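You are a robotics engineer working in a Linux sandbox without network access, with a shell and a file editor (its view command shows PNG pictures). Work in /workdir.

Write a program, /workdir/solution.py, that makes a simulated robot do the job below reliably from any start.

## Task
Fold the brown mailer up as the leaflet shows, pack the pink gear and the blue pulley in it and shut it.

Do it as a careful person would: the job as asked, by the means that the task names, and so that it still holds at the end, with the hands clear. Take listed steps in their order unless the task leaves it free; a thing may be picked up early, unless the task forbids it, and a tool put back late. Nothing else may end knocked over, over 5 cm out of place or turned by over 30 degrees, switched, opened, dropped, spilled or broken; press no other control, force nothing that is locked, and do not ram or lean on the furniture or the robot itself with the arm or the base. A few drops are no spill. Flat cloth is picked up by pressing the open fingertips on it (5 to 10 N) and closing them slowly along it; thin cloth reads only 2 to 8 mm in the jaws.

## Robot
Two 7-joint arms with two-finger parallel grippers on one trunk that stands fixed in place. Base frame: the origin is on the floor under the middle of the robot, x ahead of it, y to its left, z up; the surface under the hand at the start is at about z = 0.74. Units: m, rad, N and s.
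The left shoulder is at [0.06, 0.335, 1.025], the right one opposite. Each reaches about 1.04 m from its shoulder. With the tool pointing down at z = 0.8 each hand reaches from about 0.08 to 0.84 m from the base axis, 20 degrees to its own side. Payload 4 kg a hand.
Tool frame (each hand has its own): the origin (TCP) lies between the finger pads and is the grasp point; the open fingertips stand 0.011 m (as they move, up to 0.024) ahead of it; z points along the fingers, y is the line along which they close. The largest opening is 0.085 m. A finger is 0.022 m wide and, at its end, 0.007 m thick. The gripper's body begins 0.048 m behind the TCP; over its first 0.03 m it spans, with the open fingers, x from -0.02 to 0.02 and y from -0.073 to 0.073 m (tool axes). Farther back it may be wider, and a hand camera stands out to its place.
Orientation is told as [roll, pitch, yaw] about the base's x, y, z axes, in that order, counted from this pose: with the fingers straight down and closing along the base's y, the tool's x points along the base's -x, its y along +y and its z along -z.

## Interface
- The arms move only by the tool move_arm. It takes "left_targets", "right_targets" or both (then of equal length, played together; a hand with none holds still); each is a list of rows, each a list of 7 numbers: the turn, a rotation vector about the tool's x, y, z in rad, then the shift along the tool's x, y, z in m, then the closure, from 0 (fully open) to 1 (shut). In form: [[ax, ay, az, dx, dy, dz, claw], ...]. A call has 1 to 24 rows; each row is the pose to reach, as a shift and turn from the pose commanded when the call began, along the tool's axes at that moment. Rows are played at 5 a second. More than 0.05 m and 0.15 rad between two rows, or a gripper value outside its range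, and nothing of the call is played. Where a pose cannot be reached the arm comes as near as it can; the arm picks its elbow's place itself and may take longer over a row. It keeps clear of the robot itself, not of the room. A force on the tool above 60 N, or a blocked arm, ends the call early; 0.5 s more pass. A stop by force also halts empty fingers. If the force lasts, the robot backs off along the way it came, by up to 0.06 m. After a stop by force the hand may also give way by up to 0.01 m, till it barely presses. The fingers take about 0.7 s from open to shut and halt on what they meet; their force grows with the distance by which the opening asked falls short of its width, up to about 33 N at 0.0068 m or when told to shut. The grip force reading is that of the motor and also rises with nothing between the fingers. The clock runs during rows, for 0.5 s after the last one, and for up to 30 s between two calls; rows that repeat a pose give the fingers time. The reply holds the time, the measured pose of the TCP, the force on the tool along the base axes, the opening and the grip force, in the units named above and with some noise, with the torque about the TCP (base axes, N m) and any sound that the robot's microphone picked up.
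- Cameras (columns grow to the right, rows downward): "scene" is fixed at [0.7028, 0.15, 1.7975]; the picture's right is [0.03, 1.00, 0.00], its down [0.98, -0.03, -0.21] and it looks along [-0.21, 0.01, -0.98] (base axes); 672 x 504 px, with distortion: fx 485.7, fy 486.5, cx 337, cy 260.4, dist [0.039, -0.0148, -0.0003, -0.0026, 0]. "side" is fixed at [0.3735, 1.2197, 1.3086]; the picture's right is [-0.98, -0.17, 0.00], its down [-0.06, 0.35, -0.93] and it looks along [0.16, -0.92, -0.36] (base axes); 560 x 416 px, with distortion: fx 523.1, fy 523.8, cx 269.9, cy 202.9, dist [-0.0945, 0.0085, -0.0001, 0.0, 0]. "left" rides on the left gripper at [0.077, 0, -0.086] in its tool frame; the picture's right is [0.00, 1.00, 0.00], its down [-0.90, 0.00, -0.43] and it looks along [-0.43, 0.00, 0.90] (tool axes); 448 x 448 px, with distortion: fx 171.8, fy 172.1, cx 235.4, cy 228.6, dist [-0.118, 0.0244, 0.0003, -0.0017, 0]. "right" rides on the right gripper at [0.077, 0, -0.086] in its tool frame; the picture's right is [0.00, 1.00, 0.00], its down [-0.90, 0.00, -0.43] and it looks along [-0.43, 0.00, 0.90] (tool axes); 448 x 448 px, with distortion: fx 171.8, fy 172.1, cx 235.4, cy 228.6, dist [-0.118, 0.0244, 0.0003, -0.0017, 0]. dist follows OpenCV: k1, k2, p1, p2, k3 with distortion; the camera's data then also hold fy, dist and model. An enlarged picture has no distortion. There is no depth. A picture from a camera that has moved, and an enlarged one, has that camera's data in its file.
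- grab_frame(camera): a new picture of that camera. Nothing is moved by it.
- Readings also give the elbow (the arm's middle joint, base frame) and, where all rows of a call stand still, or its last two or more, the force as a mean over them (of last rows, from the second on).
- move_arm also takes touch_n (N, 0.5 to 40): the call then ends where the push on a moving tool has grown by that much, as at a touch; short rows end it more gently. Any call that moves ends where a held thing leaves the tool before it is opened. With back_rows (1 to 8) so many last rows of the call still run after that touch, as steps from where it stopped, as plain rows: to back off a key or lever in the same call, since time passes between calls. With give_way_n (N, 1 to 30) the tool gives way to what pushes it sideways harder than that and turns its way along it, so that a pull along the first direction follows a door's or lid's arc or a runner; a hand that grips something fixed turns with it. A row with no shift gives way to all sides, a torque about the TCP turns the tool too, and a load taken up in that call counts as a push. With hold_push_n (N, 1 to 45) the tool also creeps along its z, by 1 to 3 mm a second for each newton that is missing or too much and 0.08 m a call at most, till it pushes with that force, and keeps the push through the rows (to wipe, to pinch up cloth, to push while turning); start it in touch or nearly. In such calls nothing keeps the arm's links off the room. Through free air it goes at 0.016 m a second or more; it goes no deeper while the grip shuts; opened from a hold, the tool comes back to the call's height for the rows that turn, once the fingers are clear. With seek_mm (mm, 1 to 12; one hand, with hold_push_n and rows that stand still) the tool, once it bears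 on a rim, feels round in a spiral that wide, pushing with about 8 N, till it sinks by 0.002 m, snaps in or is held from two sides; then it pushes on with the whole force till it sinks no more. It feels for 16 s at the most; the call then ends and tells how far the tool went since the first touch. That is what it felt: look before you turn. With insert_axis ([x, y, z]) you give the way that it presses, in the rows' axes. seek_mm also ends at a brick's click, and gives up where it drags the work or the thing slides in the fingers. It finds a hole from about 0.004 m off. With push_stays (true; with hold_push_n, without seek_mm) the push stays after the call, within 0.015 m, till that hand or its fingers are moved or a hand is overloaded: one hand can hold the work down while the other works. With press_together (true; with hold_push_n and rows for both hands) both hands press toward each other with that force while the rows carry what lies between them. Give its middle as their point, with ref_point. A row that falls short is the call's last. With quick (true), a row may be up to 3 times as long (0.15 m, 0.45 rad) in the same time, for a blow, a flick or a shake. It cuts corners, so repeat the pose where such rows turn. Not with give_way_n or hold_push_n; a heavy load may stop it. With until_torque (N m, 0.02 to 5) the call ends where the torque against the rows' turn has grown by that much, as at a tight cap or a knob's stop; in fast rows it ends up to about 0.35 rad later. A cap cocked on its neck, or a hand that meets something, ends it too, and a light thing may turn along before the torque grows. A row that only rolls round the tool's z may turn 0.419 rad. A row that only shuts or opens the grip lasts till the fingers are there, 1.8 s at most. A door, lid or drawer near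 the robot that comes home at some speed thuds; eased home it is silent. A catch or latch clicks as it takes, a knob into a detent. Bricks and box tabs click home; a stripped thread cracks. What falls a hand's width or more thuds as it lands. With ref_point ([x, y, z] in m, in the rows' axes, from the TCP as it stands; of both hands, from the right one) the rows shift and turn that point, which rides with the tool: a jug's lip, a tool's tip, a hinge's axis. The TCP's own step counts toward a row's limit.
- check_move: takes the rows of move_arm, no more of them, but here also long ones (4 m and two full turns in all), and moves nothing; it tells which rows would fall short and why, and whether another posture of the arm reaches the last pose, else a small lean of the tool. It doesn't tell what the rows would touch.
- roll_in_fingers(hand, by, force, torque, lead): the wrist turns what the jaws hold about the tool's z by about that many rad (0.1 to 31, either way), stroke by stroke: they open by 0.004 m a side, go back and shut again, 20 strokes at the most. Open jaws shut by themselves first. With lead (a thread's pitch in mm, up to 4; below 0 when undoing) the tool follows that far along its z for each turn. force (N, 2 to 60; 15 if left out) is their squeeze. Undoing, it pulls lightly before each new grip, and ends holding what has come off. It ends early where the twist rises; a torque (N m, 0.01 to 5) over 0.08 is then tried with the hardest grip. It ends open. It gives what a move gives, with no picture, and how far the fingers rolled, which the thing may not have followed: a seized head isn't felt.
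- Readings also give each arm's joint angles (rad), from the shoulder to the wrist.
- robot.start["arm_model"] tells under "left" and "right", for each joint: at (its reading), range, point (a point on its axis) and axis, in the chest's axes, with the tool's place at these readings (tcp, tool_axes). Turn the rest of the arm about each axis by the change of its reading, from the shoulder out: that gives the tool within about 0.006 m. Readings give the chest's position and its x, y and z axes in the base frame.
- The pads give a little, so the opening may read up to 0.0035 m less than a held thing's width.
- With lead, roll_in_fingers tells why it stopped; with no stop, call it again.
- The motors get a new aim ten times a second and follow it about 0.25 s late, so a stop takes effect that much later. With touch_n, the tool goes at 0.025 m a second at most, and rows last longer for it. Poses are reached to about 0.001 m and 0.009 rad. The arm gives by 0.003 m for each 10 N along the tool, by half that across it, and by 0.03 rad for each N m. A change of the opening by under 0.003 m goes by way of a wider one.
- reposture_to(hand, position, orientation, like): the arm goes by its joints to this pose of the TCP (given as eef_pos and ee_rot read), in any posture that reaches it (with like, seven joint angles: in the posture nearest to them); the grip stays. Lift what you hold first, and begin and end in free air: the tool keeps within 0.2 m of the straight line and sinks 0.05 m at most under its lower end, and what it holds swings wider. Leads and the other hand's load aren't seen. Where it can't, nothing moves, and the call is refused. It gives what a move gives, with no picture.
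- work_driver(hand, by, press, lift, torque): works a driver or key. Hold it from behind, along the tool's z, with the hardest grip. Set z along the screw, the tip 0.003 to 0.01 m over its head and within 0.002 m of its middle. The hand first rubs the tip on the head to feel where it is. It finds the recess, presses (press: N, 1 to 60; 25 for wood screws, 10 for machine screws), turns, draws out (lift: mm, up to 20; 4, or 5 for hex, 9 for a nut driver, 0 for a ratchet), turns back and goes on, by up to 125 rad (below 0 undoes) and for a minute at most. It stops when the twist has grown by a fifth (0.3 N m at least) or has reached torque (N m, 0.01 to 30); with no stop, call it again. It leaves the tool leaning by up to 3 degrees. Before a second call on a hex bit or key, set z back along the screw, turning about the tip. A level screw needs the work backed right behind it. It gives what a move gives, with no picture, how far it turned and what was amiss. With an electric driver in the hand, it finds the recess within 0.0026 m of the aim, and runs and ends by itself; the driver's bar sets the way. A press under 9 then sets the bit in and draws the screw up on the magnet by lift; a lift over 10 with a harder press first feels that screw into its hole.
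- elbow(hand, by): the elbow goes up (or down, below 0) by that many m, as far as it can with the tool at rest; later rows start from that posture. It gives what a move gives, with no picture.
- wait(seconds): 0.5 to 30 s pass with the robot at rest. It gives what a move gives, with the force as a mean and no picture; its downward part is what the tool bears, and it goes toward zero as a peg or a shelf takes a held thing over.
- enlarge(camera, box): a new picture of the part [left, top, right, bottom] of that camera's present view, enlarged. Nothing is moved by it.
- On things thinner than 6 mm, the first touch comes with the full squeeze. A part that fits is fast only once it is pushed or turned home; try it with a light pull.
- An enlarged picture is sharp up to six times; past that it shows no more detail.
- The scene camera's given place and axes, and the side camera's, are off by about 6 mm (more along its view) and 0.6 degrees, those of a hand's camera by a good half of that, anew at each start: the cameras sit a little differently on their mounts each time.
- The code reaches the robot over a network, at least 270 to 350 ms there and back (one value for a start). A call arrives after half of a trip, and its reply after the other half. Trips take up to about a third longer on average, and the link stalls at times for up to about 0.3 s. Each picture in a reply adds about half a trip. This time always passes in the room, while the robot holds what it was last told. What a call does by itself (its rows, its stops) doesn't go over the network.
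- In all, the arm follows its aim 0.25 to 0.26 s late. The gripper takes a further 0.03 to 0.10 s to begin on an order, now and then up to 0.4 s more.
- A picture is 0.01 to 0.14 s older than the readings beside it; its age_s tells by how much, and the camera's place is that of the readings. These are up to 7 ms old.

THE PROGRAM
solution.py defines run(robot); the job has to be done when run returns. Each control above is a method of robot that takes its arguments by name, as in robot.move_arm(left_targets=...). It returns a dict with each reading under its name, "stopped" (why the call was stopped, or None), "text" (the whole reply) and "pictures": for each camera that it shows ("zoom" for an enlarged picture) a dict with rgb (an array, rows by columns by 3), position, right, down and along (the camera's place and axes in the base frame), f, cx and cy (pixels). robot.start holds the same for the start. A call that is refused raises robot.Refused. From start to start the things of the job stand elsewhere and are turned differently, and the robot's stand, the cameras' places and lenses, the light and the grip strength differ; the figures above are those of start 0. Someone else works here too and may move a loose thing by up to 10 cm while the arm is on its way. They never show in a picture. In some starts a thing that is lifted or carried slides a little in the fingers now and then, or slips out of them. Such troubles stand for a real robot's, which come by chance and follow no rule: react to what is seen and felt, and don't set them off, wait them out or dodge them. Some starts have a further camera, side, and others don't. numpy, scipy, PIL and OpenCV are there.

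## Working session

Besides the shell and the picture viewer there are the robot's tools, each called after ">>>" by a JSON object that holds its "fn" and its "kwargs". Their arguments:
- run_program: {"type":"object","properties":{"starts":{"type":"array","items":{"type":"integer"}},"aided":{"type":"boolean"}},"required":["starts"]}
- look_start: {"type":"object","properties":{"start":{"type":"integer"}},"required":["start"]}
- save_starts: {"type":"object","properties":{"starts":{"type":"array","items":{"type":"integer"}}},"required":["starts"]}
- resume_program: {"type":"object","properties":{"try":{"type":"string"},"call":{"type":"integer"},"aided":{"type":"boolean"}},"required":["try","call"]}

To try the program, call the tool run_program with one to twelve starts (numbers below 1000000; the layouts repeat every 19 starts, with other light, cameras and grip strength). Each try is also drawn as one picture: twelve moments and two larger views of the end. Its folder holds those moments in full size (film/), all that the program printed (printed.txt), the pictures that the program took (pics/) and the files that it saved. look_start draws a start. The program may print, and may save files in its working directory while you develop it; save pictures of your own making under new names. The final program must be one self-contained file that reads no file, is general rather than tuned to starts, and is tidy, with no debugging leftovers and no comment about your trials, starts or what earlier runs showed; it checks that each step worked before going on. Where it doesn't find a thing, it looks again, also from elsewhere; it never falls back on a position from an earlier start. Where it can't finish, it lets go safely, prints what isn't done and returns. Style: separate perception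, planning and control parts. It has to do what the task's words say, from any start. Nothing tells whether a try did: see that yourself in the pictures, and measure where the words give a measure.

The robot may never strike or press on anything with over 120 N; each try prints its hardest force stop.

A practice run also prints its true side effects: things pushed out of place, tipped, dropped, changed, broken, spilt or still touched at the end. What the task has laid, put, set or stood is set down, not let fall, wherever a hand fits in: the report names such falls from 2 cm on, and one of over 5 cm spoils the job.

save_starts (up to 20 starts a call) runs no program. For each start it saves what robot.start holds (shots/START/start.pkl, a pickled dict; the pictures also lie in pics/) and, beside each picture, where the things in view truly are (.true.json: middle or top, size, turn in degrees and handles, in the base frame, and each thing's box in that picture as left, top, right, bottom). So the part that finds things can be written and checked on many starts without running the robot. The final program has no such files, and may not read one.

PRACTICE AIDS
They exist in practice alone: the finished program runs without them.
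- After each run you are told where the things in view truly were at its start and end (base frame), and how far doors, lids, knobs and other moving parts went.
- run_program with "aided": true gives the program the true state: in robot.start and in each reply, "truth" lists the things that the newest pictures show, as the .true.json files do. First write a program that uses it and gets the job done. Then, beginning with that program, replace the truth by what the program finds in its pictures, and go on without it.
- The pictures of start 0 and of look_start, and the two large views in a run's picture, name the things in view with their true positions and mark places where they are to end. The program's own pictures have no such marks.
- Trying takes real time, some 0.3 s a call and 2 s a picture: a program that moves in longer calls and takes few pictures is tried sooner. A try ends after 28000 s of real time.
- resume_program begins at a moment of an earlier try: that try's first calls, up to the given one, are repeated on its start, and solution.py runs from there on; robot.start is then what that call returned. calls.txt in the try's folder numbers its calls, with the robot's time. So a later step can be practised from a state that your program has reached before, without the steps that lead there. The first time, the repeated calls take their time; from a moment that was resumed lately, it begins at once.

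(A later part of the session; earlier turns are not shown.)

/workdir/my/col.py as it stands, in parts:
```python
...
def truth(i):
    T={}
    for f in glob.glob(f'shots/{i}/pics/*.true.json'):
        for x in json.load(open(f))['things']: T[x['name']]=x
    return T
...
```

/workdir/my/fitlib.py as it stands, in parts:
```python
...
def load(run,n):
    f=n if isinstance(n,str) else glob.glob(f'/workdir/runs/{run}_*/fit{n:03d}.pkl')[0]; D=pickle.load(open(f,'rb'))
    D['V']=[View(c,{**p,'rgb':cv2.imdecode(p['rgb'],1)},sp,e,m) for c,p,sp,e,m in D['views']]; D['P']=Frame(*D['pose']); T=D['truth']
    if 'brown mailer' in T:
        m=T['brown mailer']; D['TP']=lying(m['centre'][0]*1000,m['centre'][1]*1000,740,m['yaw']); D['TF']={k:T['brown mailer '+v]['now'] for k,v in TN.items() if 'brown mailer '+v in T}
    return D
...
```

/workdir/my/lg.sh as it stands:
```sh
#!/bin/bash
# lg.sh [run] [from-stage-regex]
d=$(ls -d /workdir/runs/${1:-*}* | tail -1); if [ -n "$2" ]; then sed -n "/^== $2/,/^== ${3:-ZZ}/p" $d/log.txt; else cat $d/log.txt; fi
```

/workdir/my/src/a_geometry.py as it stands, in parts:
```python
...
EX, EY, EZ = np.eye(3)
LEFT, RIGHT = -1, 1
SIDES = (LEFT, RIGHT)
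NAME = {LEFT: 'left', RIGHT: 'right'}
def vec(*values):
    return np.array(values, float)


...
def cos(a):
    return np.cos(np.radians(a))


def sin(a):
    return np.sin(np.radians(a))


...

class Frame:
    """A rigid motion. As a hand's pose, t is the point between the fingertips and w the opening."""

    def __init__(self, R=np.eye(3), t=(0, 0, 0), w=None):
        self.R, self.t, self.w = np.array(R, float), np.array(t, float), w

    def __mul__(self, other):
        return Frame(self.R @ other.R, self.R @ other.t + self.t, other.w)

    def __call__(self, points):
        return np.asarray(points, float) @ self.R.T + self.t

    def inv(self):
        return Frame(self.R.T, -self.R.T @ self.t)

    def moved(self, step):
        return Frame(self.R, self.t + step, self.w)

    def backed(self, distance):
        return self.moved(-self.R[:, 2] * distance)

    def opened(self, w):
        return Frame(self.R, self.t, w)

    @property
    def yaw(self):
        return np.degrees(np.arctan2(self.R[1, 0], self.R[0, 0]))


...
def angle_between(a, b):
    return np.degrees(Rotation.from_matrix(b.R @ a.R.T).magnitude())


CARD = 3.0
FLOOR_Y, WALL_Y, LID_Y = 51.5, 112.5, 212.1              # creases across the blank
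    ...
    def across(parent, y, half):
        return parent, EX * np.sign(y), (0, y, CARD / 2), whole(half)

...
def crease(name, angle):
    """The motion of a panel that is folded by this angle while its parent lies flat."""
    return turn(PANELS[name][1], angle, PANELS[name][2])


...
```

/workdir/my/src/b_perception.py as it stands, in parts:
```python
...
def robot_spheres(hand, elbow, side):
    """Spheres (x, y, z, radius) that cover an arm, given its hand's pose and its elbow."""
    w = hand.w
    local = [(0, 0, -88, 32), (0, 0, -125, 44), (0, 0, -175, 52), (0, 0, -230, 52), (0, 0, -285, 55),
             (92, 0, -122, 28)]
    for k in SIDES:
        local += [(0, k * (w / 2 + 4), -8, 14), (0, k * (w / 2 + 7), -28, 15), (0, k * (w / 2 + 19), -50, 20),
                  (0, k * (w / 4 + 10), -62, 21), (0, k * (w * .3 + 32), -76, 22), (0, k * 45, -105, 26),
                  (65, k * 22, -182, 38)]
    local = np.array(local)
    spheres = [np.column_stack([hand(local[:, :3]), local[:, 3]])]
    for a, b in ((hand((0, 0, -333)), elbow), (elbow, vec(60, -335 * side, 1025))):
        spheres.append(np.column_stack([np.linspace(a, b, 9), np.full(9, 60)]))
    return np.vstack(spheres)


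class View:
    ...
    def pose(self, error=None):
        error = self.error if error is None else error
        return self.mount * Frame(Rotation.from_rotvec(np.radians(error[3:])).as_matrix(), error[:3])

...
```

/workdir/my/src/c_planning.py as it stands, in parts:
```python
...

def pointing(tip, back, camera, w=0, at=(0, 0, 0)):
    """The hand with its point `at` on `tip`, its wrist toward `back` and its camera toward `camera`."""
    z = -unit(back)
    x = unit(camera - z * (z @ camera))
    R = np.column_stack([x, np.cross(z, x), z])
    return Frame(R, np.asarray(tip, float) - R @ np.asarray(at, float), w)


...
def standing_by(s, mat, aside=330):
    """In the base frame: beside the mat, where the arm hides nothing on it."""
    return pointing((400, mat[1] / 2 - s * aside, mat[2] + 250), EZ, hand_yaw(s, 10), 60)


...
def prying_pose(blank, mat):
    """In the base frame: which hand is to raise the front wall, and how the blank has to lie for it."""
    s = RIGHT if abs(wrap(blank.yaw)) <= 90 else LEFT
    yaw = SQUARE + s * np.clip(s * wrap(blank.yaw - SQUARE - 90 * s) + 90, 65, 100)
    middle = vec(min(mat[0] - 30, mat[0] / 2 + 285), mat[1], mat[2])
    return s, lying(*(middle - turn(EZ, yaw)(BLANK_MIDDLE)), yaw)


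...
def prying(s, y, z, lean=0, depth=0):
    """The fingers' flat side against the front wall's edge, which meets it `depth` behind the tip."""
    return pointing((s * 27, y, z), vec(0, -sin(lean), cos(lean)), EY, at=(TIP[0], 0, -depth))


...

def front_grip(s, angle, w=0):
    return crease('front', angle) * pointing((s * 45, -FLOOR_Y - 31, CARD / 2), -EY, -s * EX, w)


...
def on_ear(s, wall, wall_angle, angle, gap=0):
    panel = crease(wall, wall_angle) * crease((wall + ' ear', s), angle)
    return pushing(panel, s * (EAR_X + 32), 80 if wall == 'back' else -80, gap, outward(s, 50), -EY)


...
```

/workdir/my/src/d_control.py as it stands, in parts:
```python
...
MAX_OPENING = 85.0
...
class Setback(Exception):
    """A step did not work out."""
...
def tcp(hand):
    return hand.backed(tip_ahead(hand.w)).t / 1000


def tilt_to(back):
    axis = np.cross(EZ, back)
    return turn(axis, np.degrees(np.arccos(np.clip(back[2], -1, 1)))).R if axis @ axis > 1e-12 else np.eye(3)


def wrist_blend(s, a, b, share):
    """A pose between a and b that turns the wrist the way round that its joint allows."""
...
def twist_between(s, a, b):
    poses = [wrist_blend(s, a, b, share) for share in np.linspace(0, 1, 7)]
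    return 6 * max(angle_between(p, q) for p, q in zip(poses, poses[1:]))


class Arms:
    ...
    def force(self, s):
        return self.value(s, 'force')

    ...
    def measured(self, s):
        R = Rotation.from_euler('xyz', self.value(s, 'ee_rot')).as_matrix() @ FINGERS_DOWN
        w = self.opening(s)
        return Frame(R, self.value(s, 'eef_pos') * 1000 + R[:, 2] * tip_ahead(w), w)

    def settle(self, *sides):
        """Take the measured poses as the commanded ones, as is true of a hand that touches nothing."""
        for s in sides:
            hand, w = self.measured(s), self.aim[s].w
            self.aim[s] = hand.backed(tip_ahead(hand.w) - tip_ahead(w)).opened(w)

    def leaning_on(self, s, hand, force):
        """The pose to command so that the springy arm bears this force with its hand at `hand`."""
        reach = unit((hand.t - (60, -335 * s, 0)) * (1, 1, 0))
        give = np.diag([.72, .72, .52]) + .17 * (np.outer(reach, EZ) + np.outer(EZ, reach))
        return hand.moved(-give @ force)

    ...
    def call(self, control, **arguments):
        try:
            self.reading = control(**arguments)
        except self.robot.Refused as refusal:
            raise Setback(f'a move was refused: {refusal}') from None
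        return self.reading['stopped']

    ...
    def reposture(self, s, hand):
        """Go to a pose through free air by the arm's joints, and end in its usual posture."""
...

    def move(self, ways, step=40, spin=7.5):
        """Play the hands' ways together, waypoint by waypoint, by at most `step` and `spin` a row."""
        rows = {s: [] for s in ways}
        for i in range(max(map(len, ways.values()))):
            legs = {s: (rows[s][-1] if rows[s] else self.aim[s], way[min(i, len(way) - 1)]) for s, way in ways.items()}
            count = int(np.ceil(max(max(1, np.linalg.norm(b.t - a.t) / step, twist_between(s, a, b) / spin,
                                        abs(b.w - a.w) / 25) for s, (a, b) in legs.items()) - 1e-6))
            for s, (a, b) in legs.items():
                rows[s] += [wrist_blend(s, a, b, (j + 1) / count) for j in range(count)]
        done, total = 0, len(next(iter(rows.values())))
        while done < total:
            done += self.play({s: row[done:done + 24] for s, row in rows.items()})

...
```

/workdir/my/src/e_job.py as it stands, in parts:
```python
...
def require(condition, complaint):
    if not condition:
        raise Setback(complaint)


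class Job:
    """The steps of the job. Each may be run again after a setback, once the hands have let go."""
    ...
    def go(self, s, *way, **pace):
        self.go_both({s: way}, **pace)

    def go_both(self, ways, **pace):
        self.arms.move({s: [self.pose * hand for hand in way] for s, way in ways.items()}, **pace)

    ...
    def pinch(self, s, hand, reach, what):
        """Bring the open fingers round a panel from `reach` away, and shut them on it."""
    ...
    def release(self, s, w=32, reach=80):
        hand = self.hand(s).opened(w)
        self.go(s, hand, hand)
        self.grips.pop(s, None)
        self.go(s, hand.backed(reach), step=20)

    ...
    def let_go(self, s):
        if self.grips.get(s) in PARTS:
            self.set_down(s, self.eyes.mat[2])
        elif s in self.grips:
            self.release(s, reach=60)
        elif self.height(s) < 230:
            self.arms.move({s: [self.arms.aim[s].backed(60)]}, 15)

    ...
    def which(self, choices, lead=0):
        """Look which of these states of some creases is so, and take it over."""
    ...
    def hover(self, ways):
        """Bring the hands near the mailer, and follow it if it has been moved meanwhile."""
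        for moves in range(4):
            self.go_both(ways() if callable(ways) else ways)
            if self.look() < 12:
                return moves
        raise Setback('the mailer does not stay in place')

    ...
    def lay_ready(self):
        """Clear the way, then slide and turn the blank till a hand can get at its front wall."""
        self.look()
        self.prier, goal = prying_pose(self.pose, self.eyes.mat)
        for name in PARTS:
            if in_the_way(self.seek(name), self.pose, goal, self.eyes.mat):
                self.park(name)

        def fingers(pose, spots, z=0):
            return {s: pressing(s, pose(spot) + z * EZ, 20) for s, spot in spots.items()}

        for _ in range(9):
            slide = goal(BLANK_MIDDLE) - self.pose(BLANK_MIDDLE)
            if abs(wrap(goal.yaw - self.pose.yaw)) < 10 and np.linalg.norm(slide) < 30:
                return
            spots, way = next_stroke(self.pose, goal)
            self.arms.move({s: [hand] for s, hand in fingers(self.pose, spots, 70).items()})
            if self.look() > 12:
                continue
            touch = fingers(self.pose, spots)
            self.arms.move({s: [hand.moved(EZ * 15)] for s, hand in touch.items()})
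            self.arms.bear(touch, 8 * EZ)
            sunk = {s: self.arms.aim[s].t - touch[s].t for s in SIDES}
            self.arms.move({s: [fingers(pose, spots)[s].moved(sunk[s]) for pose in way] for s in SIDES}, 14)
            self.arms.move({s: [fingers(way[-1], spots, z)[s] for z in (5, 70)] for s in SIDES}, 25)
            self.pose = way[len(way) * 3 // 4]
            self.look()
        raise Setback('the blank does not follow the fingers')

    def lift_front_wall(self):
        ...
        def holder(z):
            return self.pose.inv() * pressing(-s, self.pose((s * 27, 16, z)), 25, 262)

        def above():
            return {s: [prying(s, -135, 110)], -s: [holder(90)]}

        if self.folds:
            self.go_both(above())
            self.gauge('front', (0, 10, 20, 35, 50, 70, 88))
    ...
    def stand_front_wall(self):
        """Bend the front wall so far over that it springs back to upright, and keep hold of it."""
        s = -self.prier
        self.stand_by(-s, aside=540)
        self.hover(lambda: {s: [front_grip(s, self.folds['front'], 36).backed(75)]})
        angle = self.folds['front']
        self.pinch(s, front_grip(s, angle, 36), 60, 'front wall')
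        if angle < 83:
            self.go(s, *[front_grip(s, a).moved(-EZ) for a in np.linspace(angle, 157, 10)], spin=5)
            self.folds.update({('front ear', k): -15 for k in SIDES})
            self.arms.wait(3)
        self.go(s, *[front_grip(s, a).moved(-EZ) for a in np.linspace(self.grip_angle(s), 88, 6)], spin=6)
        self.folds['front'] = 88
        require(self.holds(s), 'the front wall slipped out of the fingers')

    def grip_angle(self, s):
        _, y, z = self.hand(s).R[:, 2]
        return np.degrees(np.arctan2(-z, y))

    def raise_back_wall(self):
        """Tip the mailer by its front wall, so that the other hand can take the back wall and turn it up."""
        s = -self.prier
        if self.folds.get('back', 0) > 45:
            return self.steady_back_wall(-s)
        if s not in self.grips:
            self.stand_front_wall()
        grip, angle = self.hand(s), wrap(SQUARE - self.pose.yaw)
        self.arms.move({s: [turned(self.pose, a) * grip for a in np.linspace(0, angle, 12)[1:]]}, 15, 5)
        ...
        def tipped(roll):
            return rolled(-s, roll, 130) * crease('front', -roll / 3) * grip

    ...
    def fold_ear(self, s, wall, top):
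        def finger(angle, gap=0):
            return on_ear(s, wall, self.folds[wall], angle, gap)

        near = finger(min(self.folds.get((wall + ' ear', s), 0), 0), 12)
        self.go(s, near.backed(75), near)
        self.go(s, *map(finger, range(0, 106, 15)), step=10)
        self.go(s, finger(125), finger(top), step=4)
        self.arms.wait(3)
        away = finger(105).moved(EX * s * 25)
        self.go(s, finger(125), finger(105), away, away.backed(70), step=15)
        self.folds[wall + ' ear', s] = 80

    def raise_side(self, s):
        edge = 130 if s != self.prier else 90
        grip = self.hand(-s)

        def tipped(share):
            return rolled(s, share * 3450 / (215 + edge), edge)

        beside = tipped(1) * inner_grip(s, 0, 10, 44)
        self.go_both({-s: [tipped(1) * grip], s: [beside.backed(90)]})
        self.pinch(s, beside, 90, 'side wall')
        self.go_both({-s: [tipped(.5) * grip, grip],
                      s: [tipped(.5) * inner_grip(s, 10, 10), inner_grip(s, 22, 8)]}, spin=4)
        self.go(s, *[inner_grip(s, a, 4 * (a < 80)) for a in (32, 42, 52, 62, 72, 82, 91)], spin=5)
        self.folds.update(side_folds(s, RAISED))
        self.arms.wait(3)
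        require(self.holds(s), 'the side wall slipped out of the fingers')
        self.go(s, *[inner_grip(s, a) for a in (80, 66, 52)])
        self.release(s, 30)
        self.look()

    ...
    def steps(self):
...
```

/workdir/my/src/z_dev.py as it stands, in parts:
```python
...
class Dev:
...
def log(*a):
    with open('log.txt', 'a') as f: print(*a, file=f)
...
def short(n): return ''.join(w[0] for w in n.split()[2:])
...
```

```bash
cd /workdir/my && ./lg.sh 066_start14 4 | sed -n '1,21p' | cut -c1-170; echo; for s in 6 9 12 13 14 15; do echo "#$s"; ./lg.sh 066_start$s 4 6 | grep -E "bend_top:458|raise_sid:443|roll_in:487" | cut -c1-150 | sed 's/fold_side:[0-9]*>//'; done; ./lg.sh 066_start5 3 | sed -n '25,32p' | cut -c1-170
```

```text
== 4 fold the first side call 127 t=214 first=1 pose [490 -33 740 -89] mat[556 -40 740]
128 fold_side:400 l[-200 -25 150] rF[-1 2 7]
129 fold_side:401>carry_mai:67 r[73 37 38]F[-1 3 7]w3.1 m[4 -15 -1]
130 fold_side:402 l[-202 -25 150] rF[-2 2 10] m[-3 -1 0]
133 FIT fold_side:403>side_stag:418 ag0.99 err[-0.9 -1.4 0] rfront ear=-13 |
134 fold_side:405>fold_ear:425 l[-113 -85 32]j56=0.6,0.10 rF[-2 2 10]
135 fold_side:405>fold_ear:426 l[-86 -12 26]F[-5 -2 0] rF[2 1 9] lfe=96
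136 fold_side:405>fold_ear:427 l[-71 -24 26]F[-15 -3 2] rF[13 3 9] m[13 -5 5] rbe=6
138 fold_side:405>fold_ear:430 l[-162 -11 70] rF[3 1 9] m[3 -1 0] lfe=55 rbe=1
139 fold_side:406>fold_ear:425 l[-117 77 29]F[-2 0 -2] rF[3 0 10]
140 fold_side:406>fold_ear:426 l[-83 11 27]F[-2 1 1] rF[2 1 10] m[3 -2 1] lbe=98
141 fold_side:406>fold_ear:427 l[-63 25 26] rF[2 1 9] lbe=148
143 fold_side:406>fold_ear:430 l[-162 12 69] rF[2 1 8] lbe=84
144 fold_side:407 l[-199 71 149] rF[2 1 10]
147 FIT fold_side:409 ag0.99 err[-1.2 -0.9 0.3] front=88 lfront ear=77 rfront ear=-15 lback ear=82 |
148 fold_side:410>raise_sid:441 l[-246 1 87]w43.7 r[73 52 45]F[0 -1 2]w3.3 m[2 -2 0] tilt8 row=3 rwt=4
149 raise_sid:442>pinch:48 l[-246 1 87]w44.2 m[2 -2 0] tilt8
150 raise_sid:442>pinch:49 l[-161 1 55]w46.3 m[10 -2 0] tilt2 liw=30 low=10 lwt=15 row=0 rwt=1
151 raise_sid:442>pinch:52 l[-162 1 55]F[-2 1 0]w2.5 m[11 -3 1] lfe=62 liw=-11 low=36 lwt=-4
152 fold_side:410>raise_sid:443 l[-167 2 33]F[-18 -2 6]w3.3 r[76 57 36]F[15 1 5]w3.4 m[13 0 2] lfe=55 liw=8 low=13 lwt=10 rbe=4
153 fold_side:410>raise_sid:445 l[-90 5 90]F[-7 1 22]w3.3 rF[14 0 5] m[13 0 2] lbe=87 lfe=83 liw=3 low=76 lwt=12

#6
129 raise_sid:443 l[-64 56 37]F[1 0 5]w2.8 r[159 0 32]w3.0 lwt=1 riw=4 row=22 rwt=5
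140 bend_top:458 lF[-1 0 5] r[43 -13 73]F[1 -2 3] fw=80 riw=26 row=90 rwt=63
159 roll_in:487 lF[1 0 5] r[87 -5 14]F[-2 1 3]w9.1 riw=106 rwt=74
203 raise_sid:443 l[-159 0 33]w2.8 r[86 -7 29]F[3 1 3]w9.6 low=19 lwt=6
214 bend_top:458 l[-43 -11 71]F[0 -1 2] rF[1 -1 4] liw=11 low=90 lwt=77
225 roll_in:487 l[-86 -6 15]w9.3 liw=108 lwt=72
#9
142 raise_sid:443 l[-66 54 36]w2.9 r[159 0 31]w2.9 lwt=1 row=19
153 bend_top:458 r[43 -11 72]F[2 0 2] rbe=93 rfe=94 riw=24 row=91 rwt=66
172 roll_in:487 r[86 -5 14]F[0 -1 2]w9.5 riw=109 rwt=71
215 raise_sid:443 l[-159 0 32]F[-1 -2 1]w2.9 r[85 -4 28]w9.6 low=18 lwt=6
226 bend_top:458 l[-43 -12 71]F[0 -1 2] liw=11 low=90 lwt=77
237 roll_in:487 l[-86 -6 14]w9.4 liw=109 lwt=71
#12
179 raise_sid:443 l[-159 0 31]w2.7 r[65 55 35]F[0 1 2]w3.2 low=20 rwt=1
190 bend_top:458 l[-43 -11 72]F[-1 -1 3]j56=0.9,0.06 rF[0 1 5] liw=23 low=90 lwt=67
209 roll_in:487 l[-86 -5 14]F[2 0 0]w9.1 liw=109 lwt=71
252 raise_sid:443 l[-86 -6 29]F[0 -1 6]w9.7 r[159 0 31]F[3 1 1]w2.8 row=19
263 bend_top:458 lF[-1 0 4] r[43 -12 71]F[0 -1 2] riw=11 row=90 rwt=77
274 roll_in:487 lF[1 0 4] r[87 -5 14]F[-3 -1 4]w9.0 riw=109 rwt=71
#13
131 raise_sid:443 l[-160 1 32]w2.7 r[65 53 36]F[-1 0 4]w2.7 low=21 rwt=1
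142 bend_top:458 l[-44 -12 72]F[-2 -1 2] rF[0 0 6] liw=27 low=90 lwt=63
161 roll_in:487 l[-86 -6 15]F[0 -1 3]w9.2 rF[1 0 6] liw=109 lwt=71
204 raise_sid:443 l[-86 -8 30]F[0 0 4]w9.6 r[160 0 33]w3.0 row=18 rwt=6
215 bend_top:458 lF[-1 -1 6] r[42 -12 72] riw=11 row=90 rwt=76
226 roll_in:487 lF[0 -1 5] r[85 -5 15]F[-2 -2 0]w9.4 riw=109 row=90 rwt=71
#14
152 raise_sid:443 l[-167 2 33]F[-18 -2 6]w3.3 r[76 57 36]F[15 1 5]w3.4 m[13 0 2] lfe=55 liw=8 low=13 lwt=10 rbe=4
163 bend_top:458 l[-43 -11 72]F[-2 -1 4] rF[1 -1 5] m[0 2 2] lfe=91 liw=45 low=90 lwt=48
191 roll_in:487 l[-86 -6 13]w9.4 liw=111 lwt=69
243 roll_in:487 l[-86 -6 14]w10.6 m[-2 -2 0] liw=121
297 roll_in:487 l[-86 -6 15]F[2 1 0]w13.2 m[-2 -2 0] liw=123 low=90 lwt=52
298 roll_in:487 l[-85 -5 14]F[2 1 2]w13.2 rF[-2 -2 4] m[-2 -2 0]
299 roll_in:487 l[-86 -6 15]F[2 1 0]w13.6 m[-2 -2 0]
#15
153 raise_sid:443 l[-159 1 32]w2.8 r[65 52 37]F[2 -1 4]w2.9 m[-1 -3 -1] low=22 rwt=1
164 bend_top:458 l[-43 -11 72]F[-1 -2 3]j56=0.9,0.07 rF[1 0 5] m[-1 -2 0] liw=26 low=90 lwt=64
183 roll_in:487 l[-86 -5 15]F[2 2 1]w9.4 rF[0 1 5] liw=109 lwt=72
226 raise_sid:443 l[-87 -7 30]F[-1 -1 5]w9.4 r[159 0 33]w2.6 row=18 rwt=6
237 bend_top:458 r[43 -12 72] riw=11 row=90 rwt=76
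256 roll_in:487 r[86 -5 14]F[-3 1 2]w9.3 riw=109 rwt=71
125 withdraw:616>stand_by:82 l[-337 49 250]w60.1 rF[3 0 11] m[-9 -2 0]
126 reposture left [-0.89 0.32 -1.20 1.83 0.32 1.22 2.56] [0.4 -0.2 -0.2]
127 let_go:74>release:60 r[65 55 34]w32.3 m[-14 -14 -5] bw=48
128 let_go:74>release:62 r[118 55 60]w32.3 m[33 -7 -7] tilt6
129 withdraw:616>stand_by:82 r[321 -8 250]w61.0 m[65 -26 -25] tilt44 rfe=-10
130 reposture right [-0.99 0.32 -1.20 1.83 0.32 1.22 2.66] [-0.1 0.6 0.3]
131 raise_bac:348>steady_ba:382 l[-198 -27 150] r[201 -24 152] m[65 -26 -25] tilt44 bw=43 lwt=1
134 FIT steady_ba:383>gauge:113 ag0.06 err[71.6 -24.7 -20.7] rfront ear=-12 back=74 |
```

```bash
cd /workdir/my && cat dry.py
```

```text
import sys,pickle,subprocess; sys.path.insert(0,'/workdir/my')
src='\n'.join(open('/workdir/my/src/'+n).read() for n in('a_geometry.py','b_perception.py','c_planning.py','d_control.py','e_job.py')); exec(src)
from col import truth
import traceback
class Fake:
    class Refused(Exception): pass
    def __init__(s,i):
        s.start=pickle.load(open(f'/workdir/shots/{i}/start.pkl','rb')); s.r=dict(s.start); s.t=0; s.worst={}
    def move_arm(s,**k):
        for n,rows in k.items():
            h=n[:-8]; R=Rotation.from_euler('xyz',s.r[h+'_ee_rot']).as_matrix()@FINGERS_DOWN; p=np.array(s.r[h+'_eef_pos']); last=np.zeros(7)
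            for r in np.array(rows):
                assert np.linalg.norm(r[3:6]-last[3:6])<.05,('step',r,last); assert (Rotation.from_rotvec(r[:3])*Rotation.from_rotvec(last[:3]).inv()).magnitude()<.15; last=r
            s.r[h+'_eef_pos']=p+R@r[3:6]; s.r[h+'_ee_rot']=Rotation.from_matrix(R@Rotation.from_rotvec(r[:3]).as_matrix()@FINGERS_DOWN).as_euler('xyz'); s.r[h+'_opening']=(1-r[6])*.085
        s.t+=len(rows)/5+.85; s.r.update(stopped=None,text=''); return dict(s.r)
    def wait(s,seconds): s.t+=seconds+.35; return dict(s.r)
def require(*a): pass
for i in map(int,sys.argv[1:]):
    T=truth(i); F=Fake(i); job=Job(F); m=T['brown mailer']; job.pose=lying(*np.array(m['centre'][:2])*1000,740,m['yaw'])
    job.eyes.take_bearings([View(c,F.start['pictures'][c],np.vstack([robot_spheres(job.arms.measured(s),job.arms.elbow(s),s) for s in SIDES]),np.zeros(6),job.eyes.mat) for c in('scene','left','right')])
    job.places={n:vec(*np.array(T[n]['centre'][:2])*1000,740) for n in PARTS}
    def views(*a): F.t+=1.5; return []
    job.eyes.views=views; job.locate=lambda *a:0; job.seek=lambda n:job.places[n]; job.calibrate=lambda *a:True; job.check_part=lambda s:None; job.feel_mat=lambda s:0
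    job.arms.bear=lambda hands,f: job.arms.move({s:[h] for s,h in hands.items()})
    job.force=lambda s: vec(0,-12.01,0) if traceback.extract_stack()[-2].name=='pry' and 0 else vec(0,-sys._getframe(1).f_locals.get('force',0),0)
    def which(ch,loose=()):
        k=0 if any(isinstance(n,tuple) and n[0]=='outer' and n not in job.folds for n in ch[0]) else len(ch)-1; job.folds.update(ch[k]); return k
    job.which=which
    play=job.arms.play; near={}
    def spy(rows):
        n=len(next(iter(rows.values())))
        for j in range(n):
            H={s:rows[s][j] if s in rows else job.arms.aim[s] for s in SIDES}; A,B=[robot_spheres(H[s],H[s]((0,0,-400)),s)[:20] for s in SIDES]
            d=(np.linalg.norm(A[:,None,:3]-B[:,:3],axis=2)-A[:,None,3]-B[:,3]).min()
            if d<8:
                w=[f'{f.name}:{f.lineno}' for f in traceback.extract_stack() if f.name in Job.__dict__ and f.name[:2]!='go'][-1]; near[w]=min(near.get(w,99),round(d))
        return play(rows)
    job.arms.play=spy; ts=[]
    for what,step in job.steps()[1:]:
        step(); ts.append(round(F.t))
    job.withdraw(); print(i,job.prier,job.eyes.mat[:2],ts,near)
```

```bash
cd /workdir/my && cat > t3.py <<'E'
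import pickle,glob,sys,re
def states(d):
    f=open(d+'/states.pkl','rb'); S={}
    while f.peek(1): x=pickle.load(f); S[x['n']]=x
    return S
def ang(x): return {''.join(w[0] for w in n.split()[2:]):round(t['now']) for n,t in x['truth'].items() if 'now' in t and n.startswith('brown')}
if __name__=='__main__':
  for d in sorted(glob.glob('/workdir/runs/06[36]_*')):
    S=states(d); L=open(d+'/log.txt').read().split('\n'); out=[]
    for i,l in enumerate(L):
        m=re.match(r'(\d+) fold_side:40[25]>fold_ear:42(\d) ([lr])',l)
        if m and 'F' and i>2 and 'FIT' in L[i-3]:
            n=int(m[1]); A=ang(S[n]); k=m[3]
            out.append(f"{k} bel{S[n]['folds']['front']:.0f} fw{ang(S[n-2])['fw']}>{A['fw']} ear{ang(S[n-1])[k+'fe']}>{A[k+'fe']} ow{A[k+'ow']} {re.search(k+r'\[[^\]]*\](F\[[^\]]*\])?',l)[0]}")
        if re.search(r'raise_sid:4(38|41) ',l) and 'tilt' in l: out.append(re.search(r'tilt\S+',l)[0])
    print(d[14:],' | '.join(out))
E
python3 t3.py
```

```text
063_start10 
063_start11 r bel86 fw87>84 ear102>139 ow0 r[65 -23 26] | tilt9 | l bel88 fw86>86 ear100>138 ow0 l[-66 -21 26]F[-1 2 -1] | tilt11
063_start3 l bel86 fw87>84 ear103>140 ow0 l[-64 -23 26] | tilt10 | r bel87 fw86>86 ear98>138 ow0 r[65 -22 25] | tilt11
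063_start5 
063_start6 Traceback (most recent call last):
  File "/workdir/my/t3.py", line 14, in <module>
    out.append(f"{k} bel{S[n]['folds']['front']:.0f} fw{ang(S[n-2])['fw']}>{A['fw']} ear{ang(S[n-1])[k+'fe']}>{A[k+'fe']} ow{A[k+'ow']} {re.search(k+r'\[[^\]]*\](F\[[^\]]*\])?',l)[0]}")
                                                                                                                                         ~~~~~~~~~~~~~~~~~~~~~~~~~~~~~~~~~~~~~~~~~~^^^
TypeError: 'NoneType' object is not subscriptable
```

```bash
cd /workdir/my && sed -i 's/fold_ear:42(\\d) (\[lr\])/fold_ear:42(\\d) (?:[lr]F\\S+ \\S+ \\S+ )?([lr])\\[/' t3.py && python3 t3.py | cut -c1-220
```

```text
063_start10 
063_start11 r bel86 fw87>84 ear102>139 ow0 r[65 -23 26] | tilt9 | l bel88 fw86>86 ear100>138 ow0 l[-66 -21 26]F[-1 2 -1] | tilt11
063_start3 l bel86 fw87>84 ear103>140 ow0 l[-64 -23 26] | tilt10 | r bel87 fw86>86 ear98>138 ow0 r[65 -22 25] | tilt11
063_start5 
063_start6 
063_start7 r bel84 fw87>84 ear104>140 ow0 r[65 -24 26] | tilt9 | l bel84 fw86>86 ear99>140 ow1 l[-65 -24 26] | tilt11
063_start8 l bel87 fw87>83 ear102>137 ow0 l[-64 -22 25] | tilt9 | r bel84 fw86>86 ear100>139 ow1 r[65 -24 26] | tilt11
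063_start9 r bel86 fw87>85 ear98>136 ow0 r[65 -22 25] | tilt10 | l bel86 fw86>86 ear100>138 ow0 l[-65 -22 24]F[0 2 -1] | tilt11
066_start10 
066_start12 l bel86 fw87>84 ear100>139 ow0 l[-65 -23 25] | tilt10 | r bel86 fw86>86 ear100>140 ow1 r[65 -23 26] | tilt11
066_start13 l bel87 fw87>84 ear103>139 ow0 l[-65 -22 24] | tilt9 | r bel88 fw86>86 ear101>137 ow1 r[66 -22 25] | tilt11
066_start14 l bel86 fw87>87 ear96>96 ow0 l[-71 -24 26]F[-15 -3 2] | tilt8
066_start15 l bel87 fw87>86 ear103>138 ow0 l[-65 -22 25] | tilt9 | r bel85 fw86>86 ear100>139 ow0 r[65 -24 26] | tilt11
066_start5 
066_start6 r bel88 fw87>84 ear102>139 ow0 r[64 -22 25] | tilt8 | l bel86 fw86>86 ear101>139 ow1 l[-64 -23 27] | tilt11
066_start9 r bel87 fw87>84 ear103>134 ow0 r[65 -23 24] | tilt10 | l bel86 fw86>86 ear102>140 ow0 l[-66 -24 26] | tilt11
```

```bash
cd /workdir/my && cat > c2.py <<'E'
import cv2
def shot(tag,cams=('right','left','scene')):
    for c in cams:
        p=job.eyes.robot.grab_frame(camera=c)['pictures'][c]; cv2.imwrite(f'{tag}_{c}.png',p['rgb'][...,::-1])
s=LEFT
def T(): log('    ',{short(n):t['now'] for n,t in Dev.truth.items() if 'now' in t and 'brown' in n and abs(t['now'])>.3}, Dev.truth['brown mailer']['centre'])
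T()
for a in (105,115,125,135):
    job.go(s,on_ear(s,'front',job.folds['front'],a),step=4); T()
    if a in (105,135): shot(f'w{a}',('right','left'))
E
python3 build.py run=066_start14 call=135 stage=4 code=c2.py
```

```text
resume 066_start14 call 135
```

>>> {"fn": "resume_program", "kwargs": {"try": "066_start14", "call": 135, "aided": true}}

```text
start 14: the program ran to its end; ended at 234 s after 8 calls; force stops 0; side effects: mailer left front ear is still touched; mailer back is still touched; mailer right back ear is still touched; picture: runs/067_start14/film.png
truly, at the start (base frame, m): brown mailer middle [0.477, 0.011, 0.741], turned -78.0 degrees; pink gear middle [0.544, 0.239, 0.748], turned 53.0 degrees; brown mailer inside top [0.481, 0.012, 0.743], turned -78.0 degrees; blue pulley middle [0.465, -0.327, 0.748], turned 107.0 degrees; brown mailer right inner wall middle [0.516, -0.171, 0.741], turned to -0.0 degrees (shut 90.0, open 0.0); brown mailer left inner wall middle [0.439, 0.193, 0.741], turned to -0.0 degrees (shut 90.0, open 0.0); brown mailer left wall top middle [0.445, 0.16, 0.741], turned to -0.0 degrees (shut 90.0, open 0.0); brown mailer right wall top middle [0.509, -0.139, 0.741], turned to -0.0 degrees (shut 90.0, open 0.0); brown mailer left back ear middle [0.534, 0.133, 0.741], turned to 0.0 degrees (shut 90.0, open 0.0); brown mailer left outer wall middle [0.452, 0.127, 0.741], turned to -0.0 degrees (shut 90.0, open 0.0); refill coil middle [0.58, -0.455, 0.761], turned -90.0 degrees; heat sink middle [0.47, 0.335, 0.746], turned -85.0 degrees; heat sink middle [0.53, 0.335, 0.746], turned -93.0 degrees; brown mailer right outer wall middle [0.502, -0.105, 0.741], turned to -0.0 degrees (shut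 90.0, open 0.0); humidity meter middle [0.43, -0.44, 0.748], turned -90.0 degrees; brown mailer left lid wing middle [0.616, 0.142, 0.741], turned to 0.0 degrees (shut 90.0, open 0.0)
truly, at the end (base frame, m): brown mailer middle [0.472, -0.048, 0.741], turned -87.0 degrees; pink gear middle [0.708, 0.214, 0.748], turned 53.0 degrees; brown mailer inside top [0.476, -0.048, 0.743], turned -87.0 degrees; blue pulley middle [0.465, -0.327, 0.748], turned 107.0 degrees; brown mailer right back ear middle [0.529, -0.153, 0.771], turned to 5.2 degrees (shut 90.0, open 0.0); brown mailer left front ear middle [0.44, 0.033, 0.769], turned to 95.5 degrees (shut 90.0, open 0.0); brown mailer left outer wall middle [0.466, 0.07, 0.742], turned to 0.4 degrees (shut 90.0, open 0.0); brown mailer left wall top middle [0.464, 0.104, 0.742], turned to 1.0 degrees (shut 90.0, open 0.0); brown mailer left back ear middle [0.519, 0.062, 0.77], turned to 0.1 degrees (shut 90.0, open 0.0); brown mailer right lid wing middle [0.536, -0.144, 0.852], turned to 0.4 degrees (shut 90.0, open 0.0); brown mailer right outer wall middle [0.479, -0.167, 0.742], turned to 0.7 degrees (shut 90.0, open 0.0); brown mailer back wall middle [0.526, -0.046, 0.772], turned to 86.3 degrees (shut 90.0, open 0.0); brown mailer left inner wall middle [0.462, 0.137, 0.743], turned to 1.1 degrees (shut 90.0, open 0.0); brown mailer right wall top middle [0.481, -0.201, 0.742], turned to 0.2 degrees (shut 90.0, open 0.0); brown mailer left lid wing middle [0.525, 0.054, 0.852], turned to 1.3 degrees (shut 90.0, open 0.0); brown mailer lid middle [0.531, -0.045, 0.852], turned to -0.0 degrees (shut 90.0, open 0.0)
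truly, parts that move: brown mailer right inner wall turns from 90 (shut) to 0 (open) degrees: -0 at the start, -0 to -0 on the way, -0 at the end; brown mailer left inner wall turns from 90 (shut) to 0 (open) degrees: -0 at the start, -0 to 3.5 on the way, 1.1 at the end; brown mailer left wall top turns from 90 (shut) to 0 (open) degrees: -0 at the start, -0 to 4 on the way, 1 at the end; brown mailer right wall top turns from 90 (shut) to 0 (open) degrees: -0 at the start, -0 to 0.3 on the way, 0.2 at the end; brown mailer left back ear turns from 90 (shut) to 0 (open) degrees: 0 at the start, 0 to 3.2 on the way, 0.1 at the end; brown mailer left outer wall turns from 90 (shut) to 0 (open) degrees: -0 at the start, -0 to 8.1 on the way, 0.4 at the end; brown mailer right outer wall turns from 90 (shut) to 0 (open) degrees: -0 at the start, -0 to 0.7 on the way, 0.7 at the end; brown mailer left lid wing turns from 90 (shut) to 0 (open) degrees: 0 at the start, 0 to 1.4 on the way, 1.3 at the end
```

```bash
cd /workdir/my && cat ../runs/067_start14/log.txt; python3 - <<'E'
import cv2,numpy as np
d='/workdir/runs/067_start14/'
a=[cv2.resize(cv2.imread(d+f'w135_{c}.png')[40:340,70:370],None,fx=2.2,fy=2.2,interpolation=cv2.INTER_CUBIC) for c in ('right','left')]
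cv2.imwrite('/workdir/my/m1.png',np.hstack(a))
E
```

```text
     {'liw': 1.1, 'lwt': 1.0, 'row': 0.7, 'llw': 1.4, 'bw': 86.7, 'rlw': 0.4, 'rfe': -12.8, 'fw': 86.6, 'lfe': 95.5} [0.475, -0.038, 0.742]
136  l[-86 -12 26]F[-5 -2 0] rF[2 1 8]
     {'liw': 1.1, 'lwt': 1.0, 'row': 0.7, 'llw': 1.3, 'bw': 86.7, 'rlw': 0.4, 'rfe': -12.8, 'fw': 86.6, 'lfe': 95.5} [0.475, -0.039, 0.742]
139  l[-82 -14 27]F[-9 -2 0] rF[6 2 10] m[4 -1 1]
     {'liw': 1.1, 'lwt': 1.0, 'row': 0.7, 'llw': 1.3, 'bw': 87.1, 'rlw': 0.4, 'rbe': 1.5, 'rfe': -12.8, 'fw': 86.6, 'lfe': 95.5} [0.474, -0.042, 0.742]
140  l[-78 -16 26]F[-12 -3 1] rF[9 2 9] m[7 -2 2] rbe=3
     {'liw': 1.1, 'lwt': 1.0, 'row': 0.7, 'llw': 1.3, 'bw': 86.4, 'rlw': 0.4, 'rbe': 3.1, 'rfe': -12.8, 'fw': 86.6, 'lfe': 95.5} [0.473, -0.045, 0.742]
141  l[-74 -19 25]F[-15 -4 3] rF[12 3 10] m[10 -3 3]
     {'liw': 1.1, 'lwt': 1.0, 'row': 0.7, 'llw': 1.3, 'bw': 86.3, 'rlw': 0.4, 'rbe': 4.7, 'rfe': -12.8, 'fw': 86.6, 'lfe': 95.5} [0.472, -0.048, 0.741]
```

View /workdir/my/m1.png

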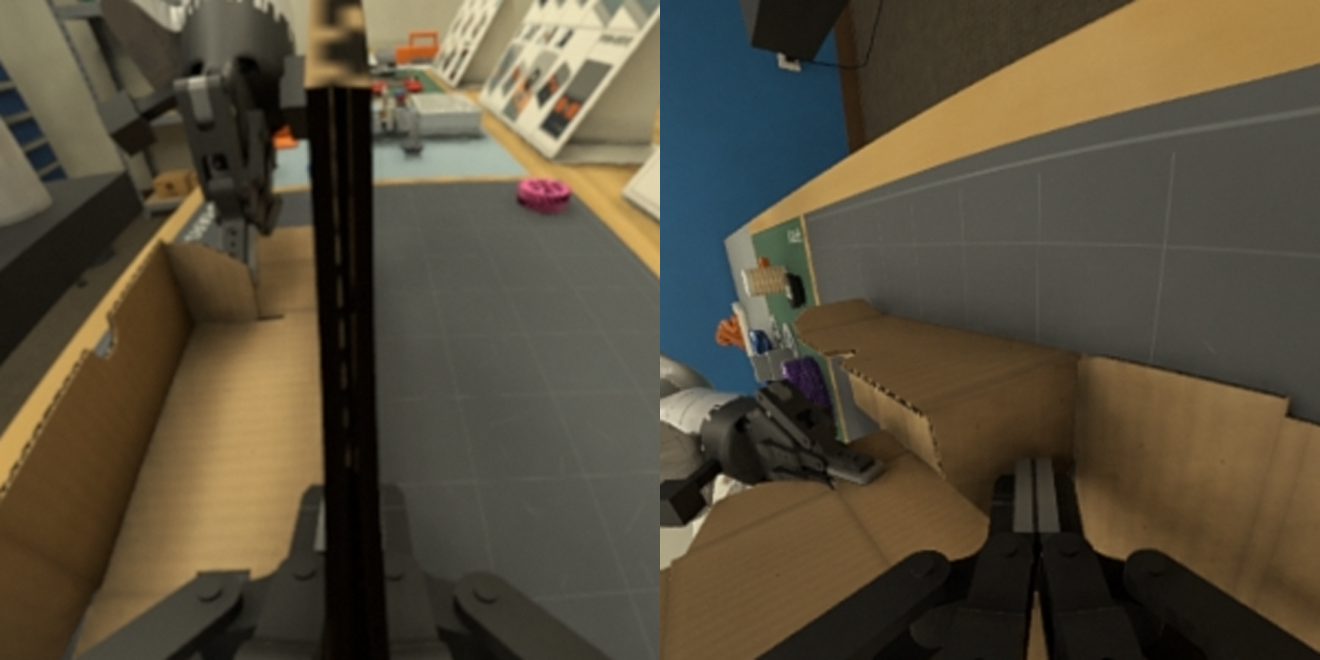

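```bash
cd /workdir/my && python3 - <<'E'
p='src/d_control.py'; s=open(p).read()
a=s.index("    def move(self, ways"); 
s=s[:a]+'''    def rows(self, ways, step, spin):
        """The hands' ways, waypoint by waypoint, in rows of at most `step` and `spin`."""
        rows, last = {s: [] for s in ways}, self.aim
        for i in range(max(map(len, ways.values()))):
            legs = {s: (last[s], clear_of_shoulder(s, way[min(i, len(way) - 1)])) for s, way in ways.items()}
            count = int(np.ceil(max(max(1, np.linalg.norm(b.t - a.t) / step, twist_between(s, a, b) / spin,
                                        abs(b.w - a.w) / 25) for s, (a, b) in legs.items()) - 1e-6))
            for s, (a, b) in legs.items():
                rows[s] += [wrist_blend(s, a, b, (j + 1) / count) for j in range(count)]
            last = {s: b for s, (_, b) in legs.items()}
        return rows

    def move(self, ways, step=40, spin=7.5):
        """Play the hands' ways together. Where a call ends early but harmlessly, go on from there."""
        rows, hitches = self.rows(ways, step, spin), 0
        while any(rows.values()):
            done, hitch = self.play({s: poses[:24] for s, poses in rows.items()})
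            rows = {s: poses[done:] for s, poses in rows.items()}
            hitches += hitch
            if hitches > 6:
                raise Setback('an arm cannot follow its way')
            if hitch and any(rows.values()):
                rows = self.rows({s: poses[1:] or poses for s, poses in rows.items()}, step, spin)

    def play(self, rows):
        """One call of the robot. Gives the number of rows that were played, and whether it ended early."""
        targets = {}
        for s, poses in rows.items():
            start, axes = tcp(self.aim[s]), self.aim[s].R.T
            targets[f'{NAME[s]}_targets'] = [
                [*Rotation.from_matrix(axes @ hand.R).as_rotvec().tolist(),
                 *(axes @ (tcp(hand) - start)).tolist(), float(np.clip(1 - hand.w / MAX_OPENING, 0, 1))]
                for hand in poses]
        stop, count = self.call(self.robot.move_arm, **targets), len(next(iter(rows.values())))
        limits = {s: re.search(NAME[s] + ' hand out of reach.*', self.reading['text']) for s in rows}
        for note in filter(None, [stop, *[limit and limit.group() for limit in limits.values()]]):
            count = min([count, *map(int, re.findall(r'row (\\d+)', note)[:1])])
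        for s, poses in rows.items():
            self.aim[s] = poses[count - 1]
        short = [s for s in rows if np.linalg.norm(self.measured(s).t - self.aim[s].t) > 35
                 or angle_between(self.measured(s), self.aim[s]) > 10]
        self.settle(*[s for s in rows if stop or limits[s] or s in short])
        if stop and 'left the tool' not in stop:
            raise Setback(stop)
        if short and not stop:
            raise Setback(f'the {NAME[short[0]]} hand fell short of its pose')
        return count, bool(stop or any(limits.values()))
'''
s=s.replace('''def tilt_to(back):''','''def clear_of_shoulder(s, hand):
    """The pose, shifted level if need be, so that the elbow needn't fold further than it can."""
    arm = arm_span(s, hand)
    level = np.hypot(*arm[:2])
    lack = np.sqrt(max(SHORTEST_SPAN ** 2 - arm[2] ** 2, level ** 2)) - level
    return hand.moved(arm * (1, 1, 0) * lack / level)


def tilt_to(back):''')
open(p,'w').write(s)

p='src/c_planning.py'; s=open(p).read()
s=s.replace('''

def pointing(''','''SHORTEST_SPAN, LONGEST_SPAN = 252, 690                   # from a shoulder to its wrist


def arm_span(s, hand):
    """In the base frame: from the shoulder to the wrist."""
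    return hand((0, 0, -333)) - shoulder(s)


def pointing(''',1)
s=s.replace("+ 90, 65, 100)","+ 90, 65, 75)")
s=s.replace('''def front_grip(s, angle, w=0):
    return crease('front', angle) * pointing((s * 45, -FLOOR_Y - 31, CARD / 2), -EY, -s * EX, w)
''','''def front_grip(s, angle, slant, w=0):
    back = vec(s * sin(slant), -cos(slant), 0)
    return crease('front', angle) * pointing((s * 45, -FLOOR_Y - 31 - slant / 6, CARD / 2), back, -s * EX, w)


def front_slant(s, pose, angle):
    """How far the hand has to lean along the front wall for its arm to reach across."""
    return next((slant for slant in range(0, 24, 4) if np.linalg.norm(
        arm_span(s, pose * front_grip(s, angle, slant).backed(75))) < LONGEST_SPAN), 24)
''')
open(p,'w').write(s)

p='src/a_geometry.py'; s=open(p).read()
s=s.replace('''class Frame:''','''def shoulder(s):
    return vec(60, -335 * s, 1025)


class Frame:''')
open(p,'w').write(s)
p='src/b_perception.py'; s=open(p).read()
s=s.replace("(elbow, vec(60, -335 * side, 1025))","(elbow, shoulder(side))")
open(p,'w').write(s)
p='src/d_control.py'; s=open(p).read()
s=s.replace("(hand.t - (60, -335 * s, 0))","(hand.t - shoulder(s))")
open(p,'w').write(s)

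p='src/e_job.py'; s=open(p).read()
a=s.index("        self.hover(lambda: {s: [front_grip"); b=s.index("        self.folds['front'] = 88\n")
s=s[:a]+'''        slant = front_slant(s, self.pose, self.folds['front'])
        self.hover({s: [front_grip(s, self.folds['front'], slant, 36).backed(75)]})
        angle = self.folds['front']
        self.pinch(s, front_grip(s, angle, slant, 36), 60, 'front wall')
        if angle < 83:
            self.go(s, *[front_grip(s, a, slant).moved(-EZ) for a in np.linspace(angle, 157, 10)], spin=5)
            self.folds.update({('front ear', k): -15 for k in SIDES})
            self.arms.wait(3)
            angle = 157
        self.go(s, *[front_grip(s, a, slant).moved(-EZ) for a in np.linspace(angle, 88, 6)], spin=6)
'''+s[b:]
a=s.index("    def grip_angle("); b=s.index("    def raise_back_wall(")
s=s[:a]+s[b:]
s=s.replace("self.pose.yaw)) < 10 and","self.pose.yaw)) < 8 and")
s=s.replace("            self.release(s, reach=60)\n        elif","            self.release(s, 70 if abs(self.hand(s).R[2, 1]) < .5 else 32, 110)\n        elif")
s=s.replace('''        def finger(angle, gap=0):
            return on_ear(s, wall, self.folds[wall], angle, gap)
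''','''        def finger(angle, gap=0):
            lift = np.interp(angle, (60, 100), (0, 6))   # keeps the ear's corner off the floor
            return on_ear(s, wall, self.folds[wall] - lift, angle, gap)
''')
s=s.replace('''        self.go(s, finger(125), finger(top), step=4)
        self.arms.wait(3)
''','''        self.go(s, finger(125), finger(top), step=4)
        self.arms.wait(3)
        resistance = np.linalg.norm(self.force(s))
''').replace('''        self.folds[wall + ' ear', s] = 80
''','''        self.folds[wall + ' ear', s] = 80
        require(resistance < 9, 'an ear has jammed')
''')
s=s.replace("self.go_both({-s: [tipped(1) * grip], s: [beside.backed(90)]})","self.go_both({-s: [tipped(1.17) * grip], s: [beside.backed(90)]})")
s=s.replace("self.go_both(ways() if callable(ways) else ways)","self.go_both(ways)")
s=s.replace('''        def above():
            return {s: [prying(s, -135, 110)], -s: [holder(90)]}

        if self.folds:
            self.go_both(above())''','''        above = {s: [prying(s, -135, 110)], -s: [holder(90)]}
        if self.folds:
            self.go_both(above)''')
open(p,'w').write(s)

p='dry.py'; s=open(p).read()
s=s.replace("    def wait(s,","""    def reposture_to(s,hand,position,orientation,like):
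        s.r[hand+'_eef_pos']=np.array(position); s.r[hand+'_ee_rot']=np.array(orientation); s.r.update(stopped=None,text=''); return dict(s.r)
    def wait(s,""").replace("def which(ch,loose=()):","def which(ch,lead=0):").replace("k=0 if any(isinstance(n,tuple) and n[0]=='outer' and n not in job.folds for n in ch[0]) else","k=0 if any(isinstance(n,tuple) and (n[0]=='outer' and n not in job.folds or n[0]!='outer') or n=='lid' for n in ch[0]) else")
s=s.replace("            if d<8:\n","""            w=[f'{f.name}:{f.lineno}' for f in traceback.extract_stack() if f.name in Job.__dict__ and f.name[:2]!='go'][-1]
            for s in rows:
                L=np.linalg.norm(arm_span(s,H[s]))
                if L<252.5: near['S'+w]=min(near.get('S'+w,999),round(L))
                if L>700: near['L'+w]=max(near.get('L'+w,0),round(L))
            if d<-5:
""").replace("for what,step in job.steps()[1:]:","for s in SIDES: job.arms.reposture(s,standing_by(s,job.eyes.mat))\n    for what,step in job.steps()[1:]:").replace("print(i,job.prier,job.eyes.mat[:2],ts,near)","print(i,job.prier,job.eyes.mat[:2],ts[-1],near)")
open(p,'w').write(s)
E
for i in 0 1 2 3 4 5 6 7 8 9 10 11 12 13 14 15 16 17 18; do python3 dry.py $i 2>&1 | tail -1 | cut -c1-330 & (( (i+1) % 4 )) || wait; done; wait
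```

```text
KeyError: 'brown mailer'
KeyError: 'brown mailer'
KeyError: 'brown mailer'
KeyError: 'brown mailer'
KeyError: 'brown mailer'
KeyError: 'brown mailer'
KeyError: 'brown mailer'
KeyError: 'brown mailer'
KeyError: 'brown mailer'
KeyError: 'brown mailer'
KeyError: 'brown mailer'
KeyError: 'brown mailer'
KeyError: 'brown mailer'
KeyError: 'brown mailer'
KeyError: 'brown mailer'
KeyError: 'brown mailer'
KeyError: 'brown mailer'
KeyError: 'brown mailer'
KeyError: 'brown mailer'
```

```bash
cd /workdir/my && cat col.py | head -12; ls ../shots | head -30 | tr '\n' ' '; ls ../shots/5 ../shots/5/pics
```

```text
import json,glob,pickle,numpy as np,cv2
def truth(i):
    T={}
    for f in glob.glob(f'shots/{i}/pics/*.true.json'):
        for x in json.load(open(f))['things']: T[x['name']]=x
    return T
def proj(c,P):
    d=P-c['position']; z=d@c['along']; x=d@c['right']/z; y=d@c['down']/z; k=c.get('dist',np.zeros(5)); r=x*x+y*y; g=1+k[0]*r+k[1]*r*r
    return np.stack([c['cx']+c['f']*x*g,c['cy']+c['f']*y*g],-1)
if __name__=='__main__':
  for i in range(19):
    S=pickle.load(open(f'shots/{i}/start.pkl','rb')); T=truth(i); m=T['brown mailer']; a=np.radians(m['yaw']); R=np.array([[np.cos(a),-np.sin(a),0],[np.sin(a),np.cos(a),0],[0,0,1]])
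0 1 10 11 12 13 14 15 16 17 18 2 3 4 5 6 7 8 9 ../shots/5:
pics
start.pkl

../shots/5/pics:
000_left.json
000_left.png
000_left.true.json
000_right.json
000_right.png
000_right.true.json
000_scene.json
000_scene.png
000_scene.true.json
000_side.json
000_side.png
000_side.true.json
```

```bash
cd /workdir && for i in 0 1 2 3 4 5 6 7 8 9 10 11 12 13 14 15 16 17 18; do python3 my/dry.py $i 2>&1 | tail -1 | cut -c1-330 | tr -d "'" & (( (i+1) % 4 )) || wait; done; wait
```

```text
1 1 [496. -40.] 512 {}
3 1 [500. -84.] 524 {}
0 1 [548.  12.] 483 {}
2 -1 [500. -32.] 533 {}
7 -1 [548.  16.] 521 {Lraise_back_wall:1279: 706}
4 1 [504.  64.] 525 {Spick_up:1097: 252, Spick_up:1100: 252, Spack:1135: 252}
6 -1 [496.  16.] 512 {}
5 1 [448. -36.] 528 {}
8 1 [448.  16.] 523 {}
9 -1 [496. -40.] 528 {}
11 -1 [448. -88.] 538 {}
10 -1 [748.  20.] 536 {Lstand_by:1002: 732, Llay_ready:1179: 724, Llay_ready:1180: 731, Lraise_back_wall:1279: 845, Lpinch:968: 836, Lpinch:969: 822, Lpinch:972: 799, Lraise_back_wall:1281: 798, Lpick_up:1089: 746, Lfold_wing:1424: 734, Lfold_wing:1425: 727, Lfold_wing:1426: 700}
12 1 [496. -84.] 540 {}
13 1 [500. -36.] 513 {}
15 1 [452. -88.] 538 {Spick_up:1097: 252, Spick_up:1100: 252}
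14 1 [552. -36.] 525 {Lraise_back_wall:1279: 715, Lpinch:968: 705}
16 1 [452. -32.] 526 {}
18 1 [500. -32.] 540 {}
17 1 [456. -40.] 508 {Spack:1135: 252}
```

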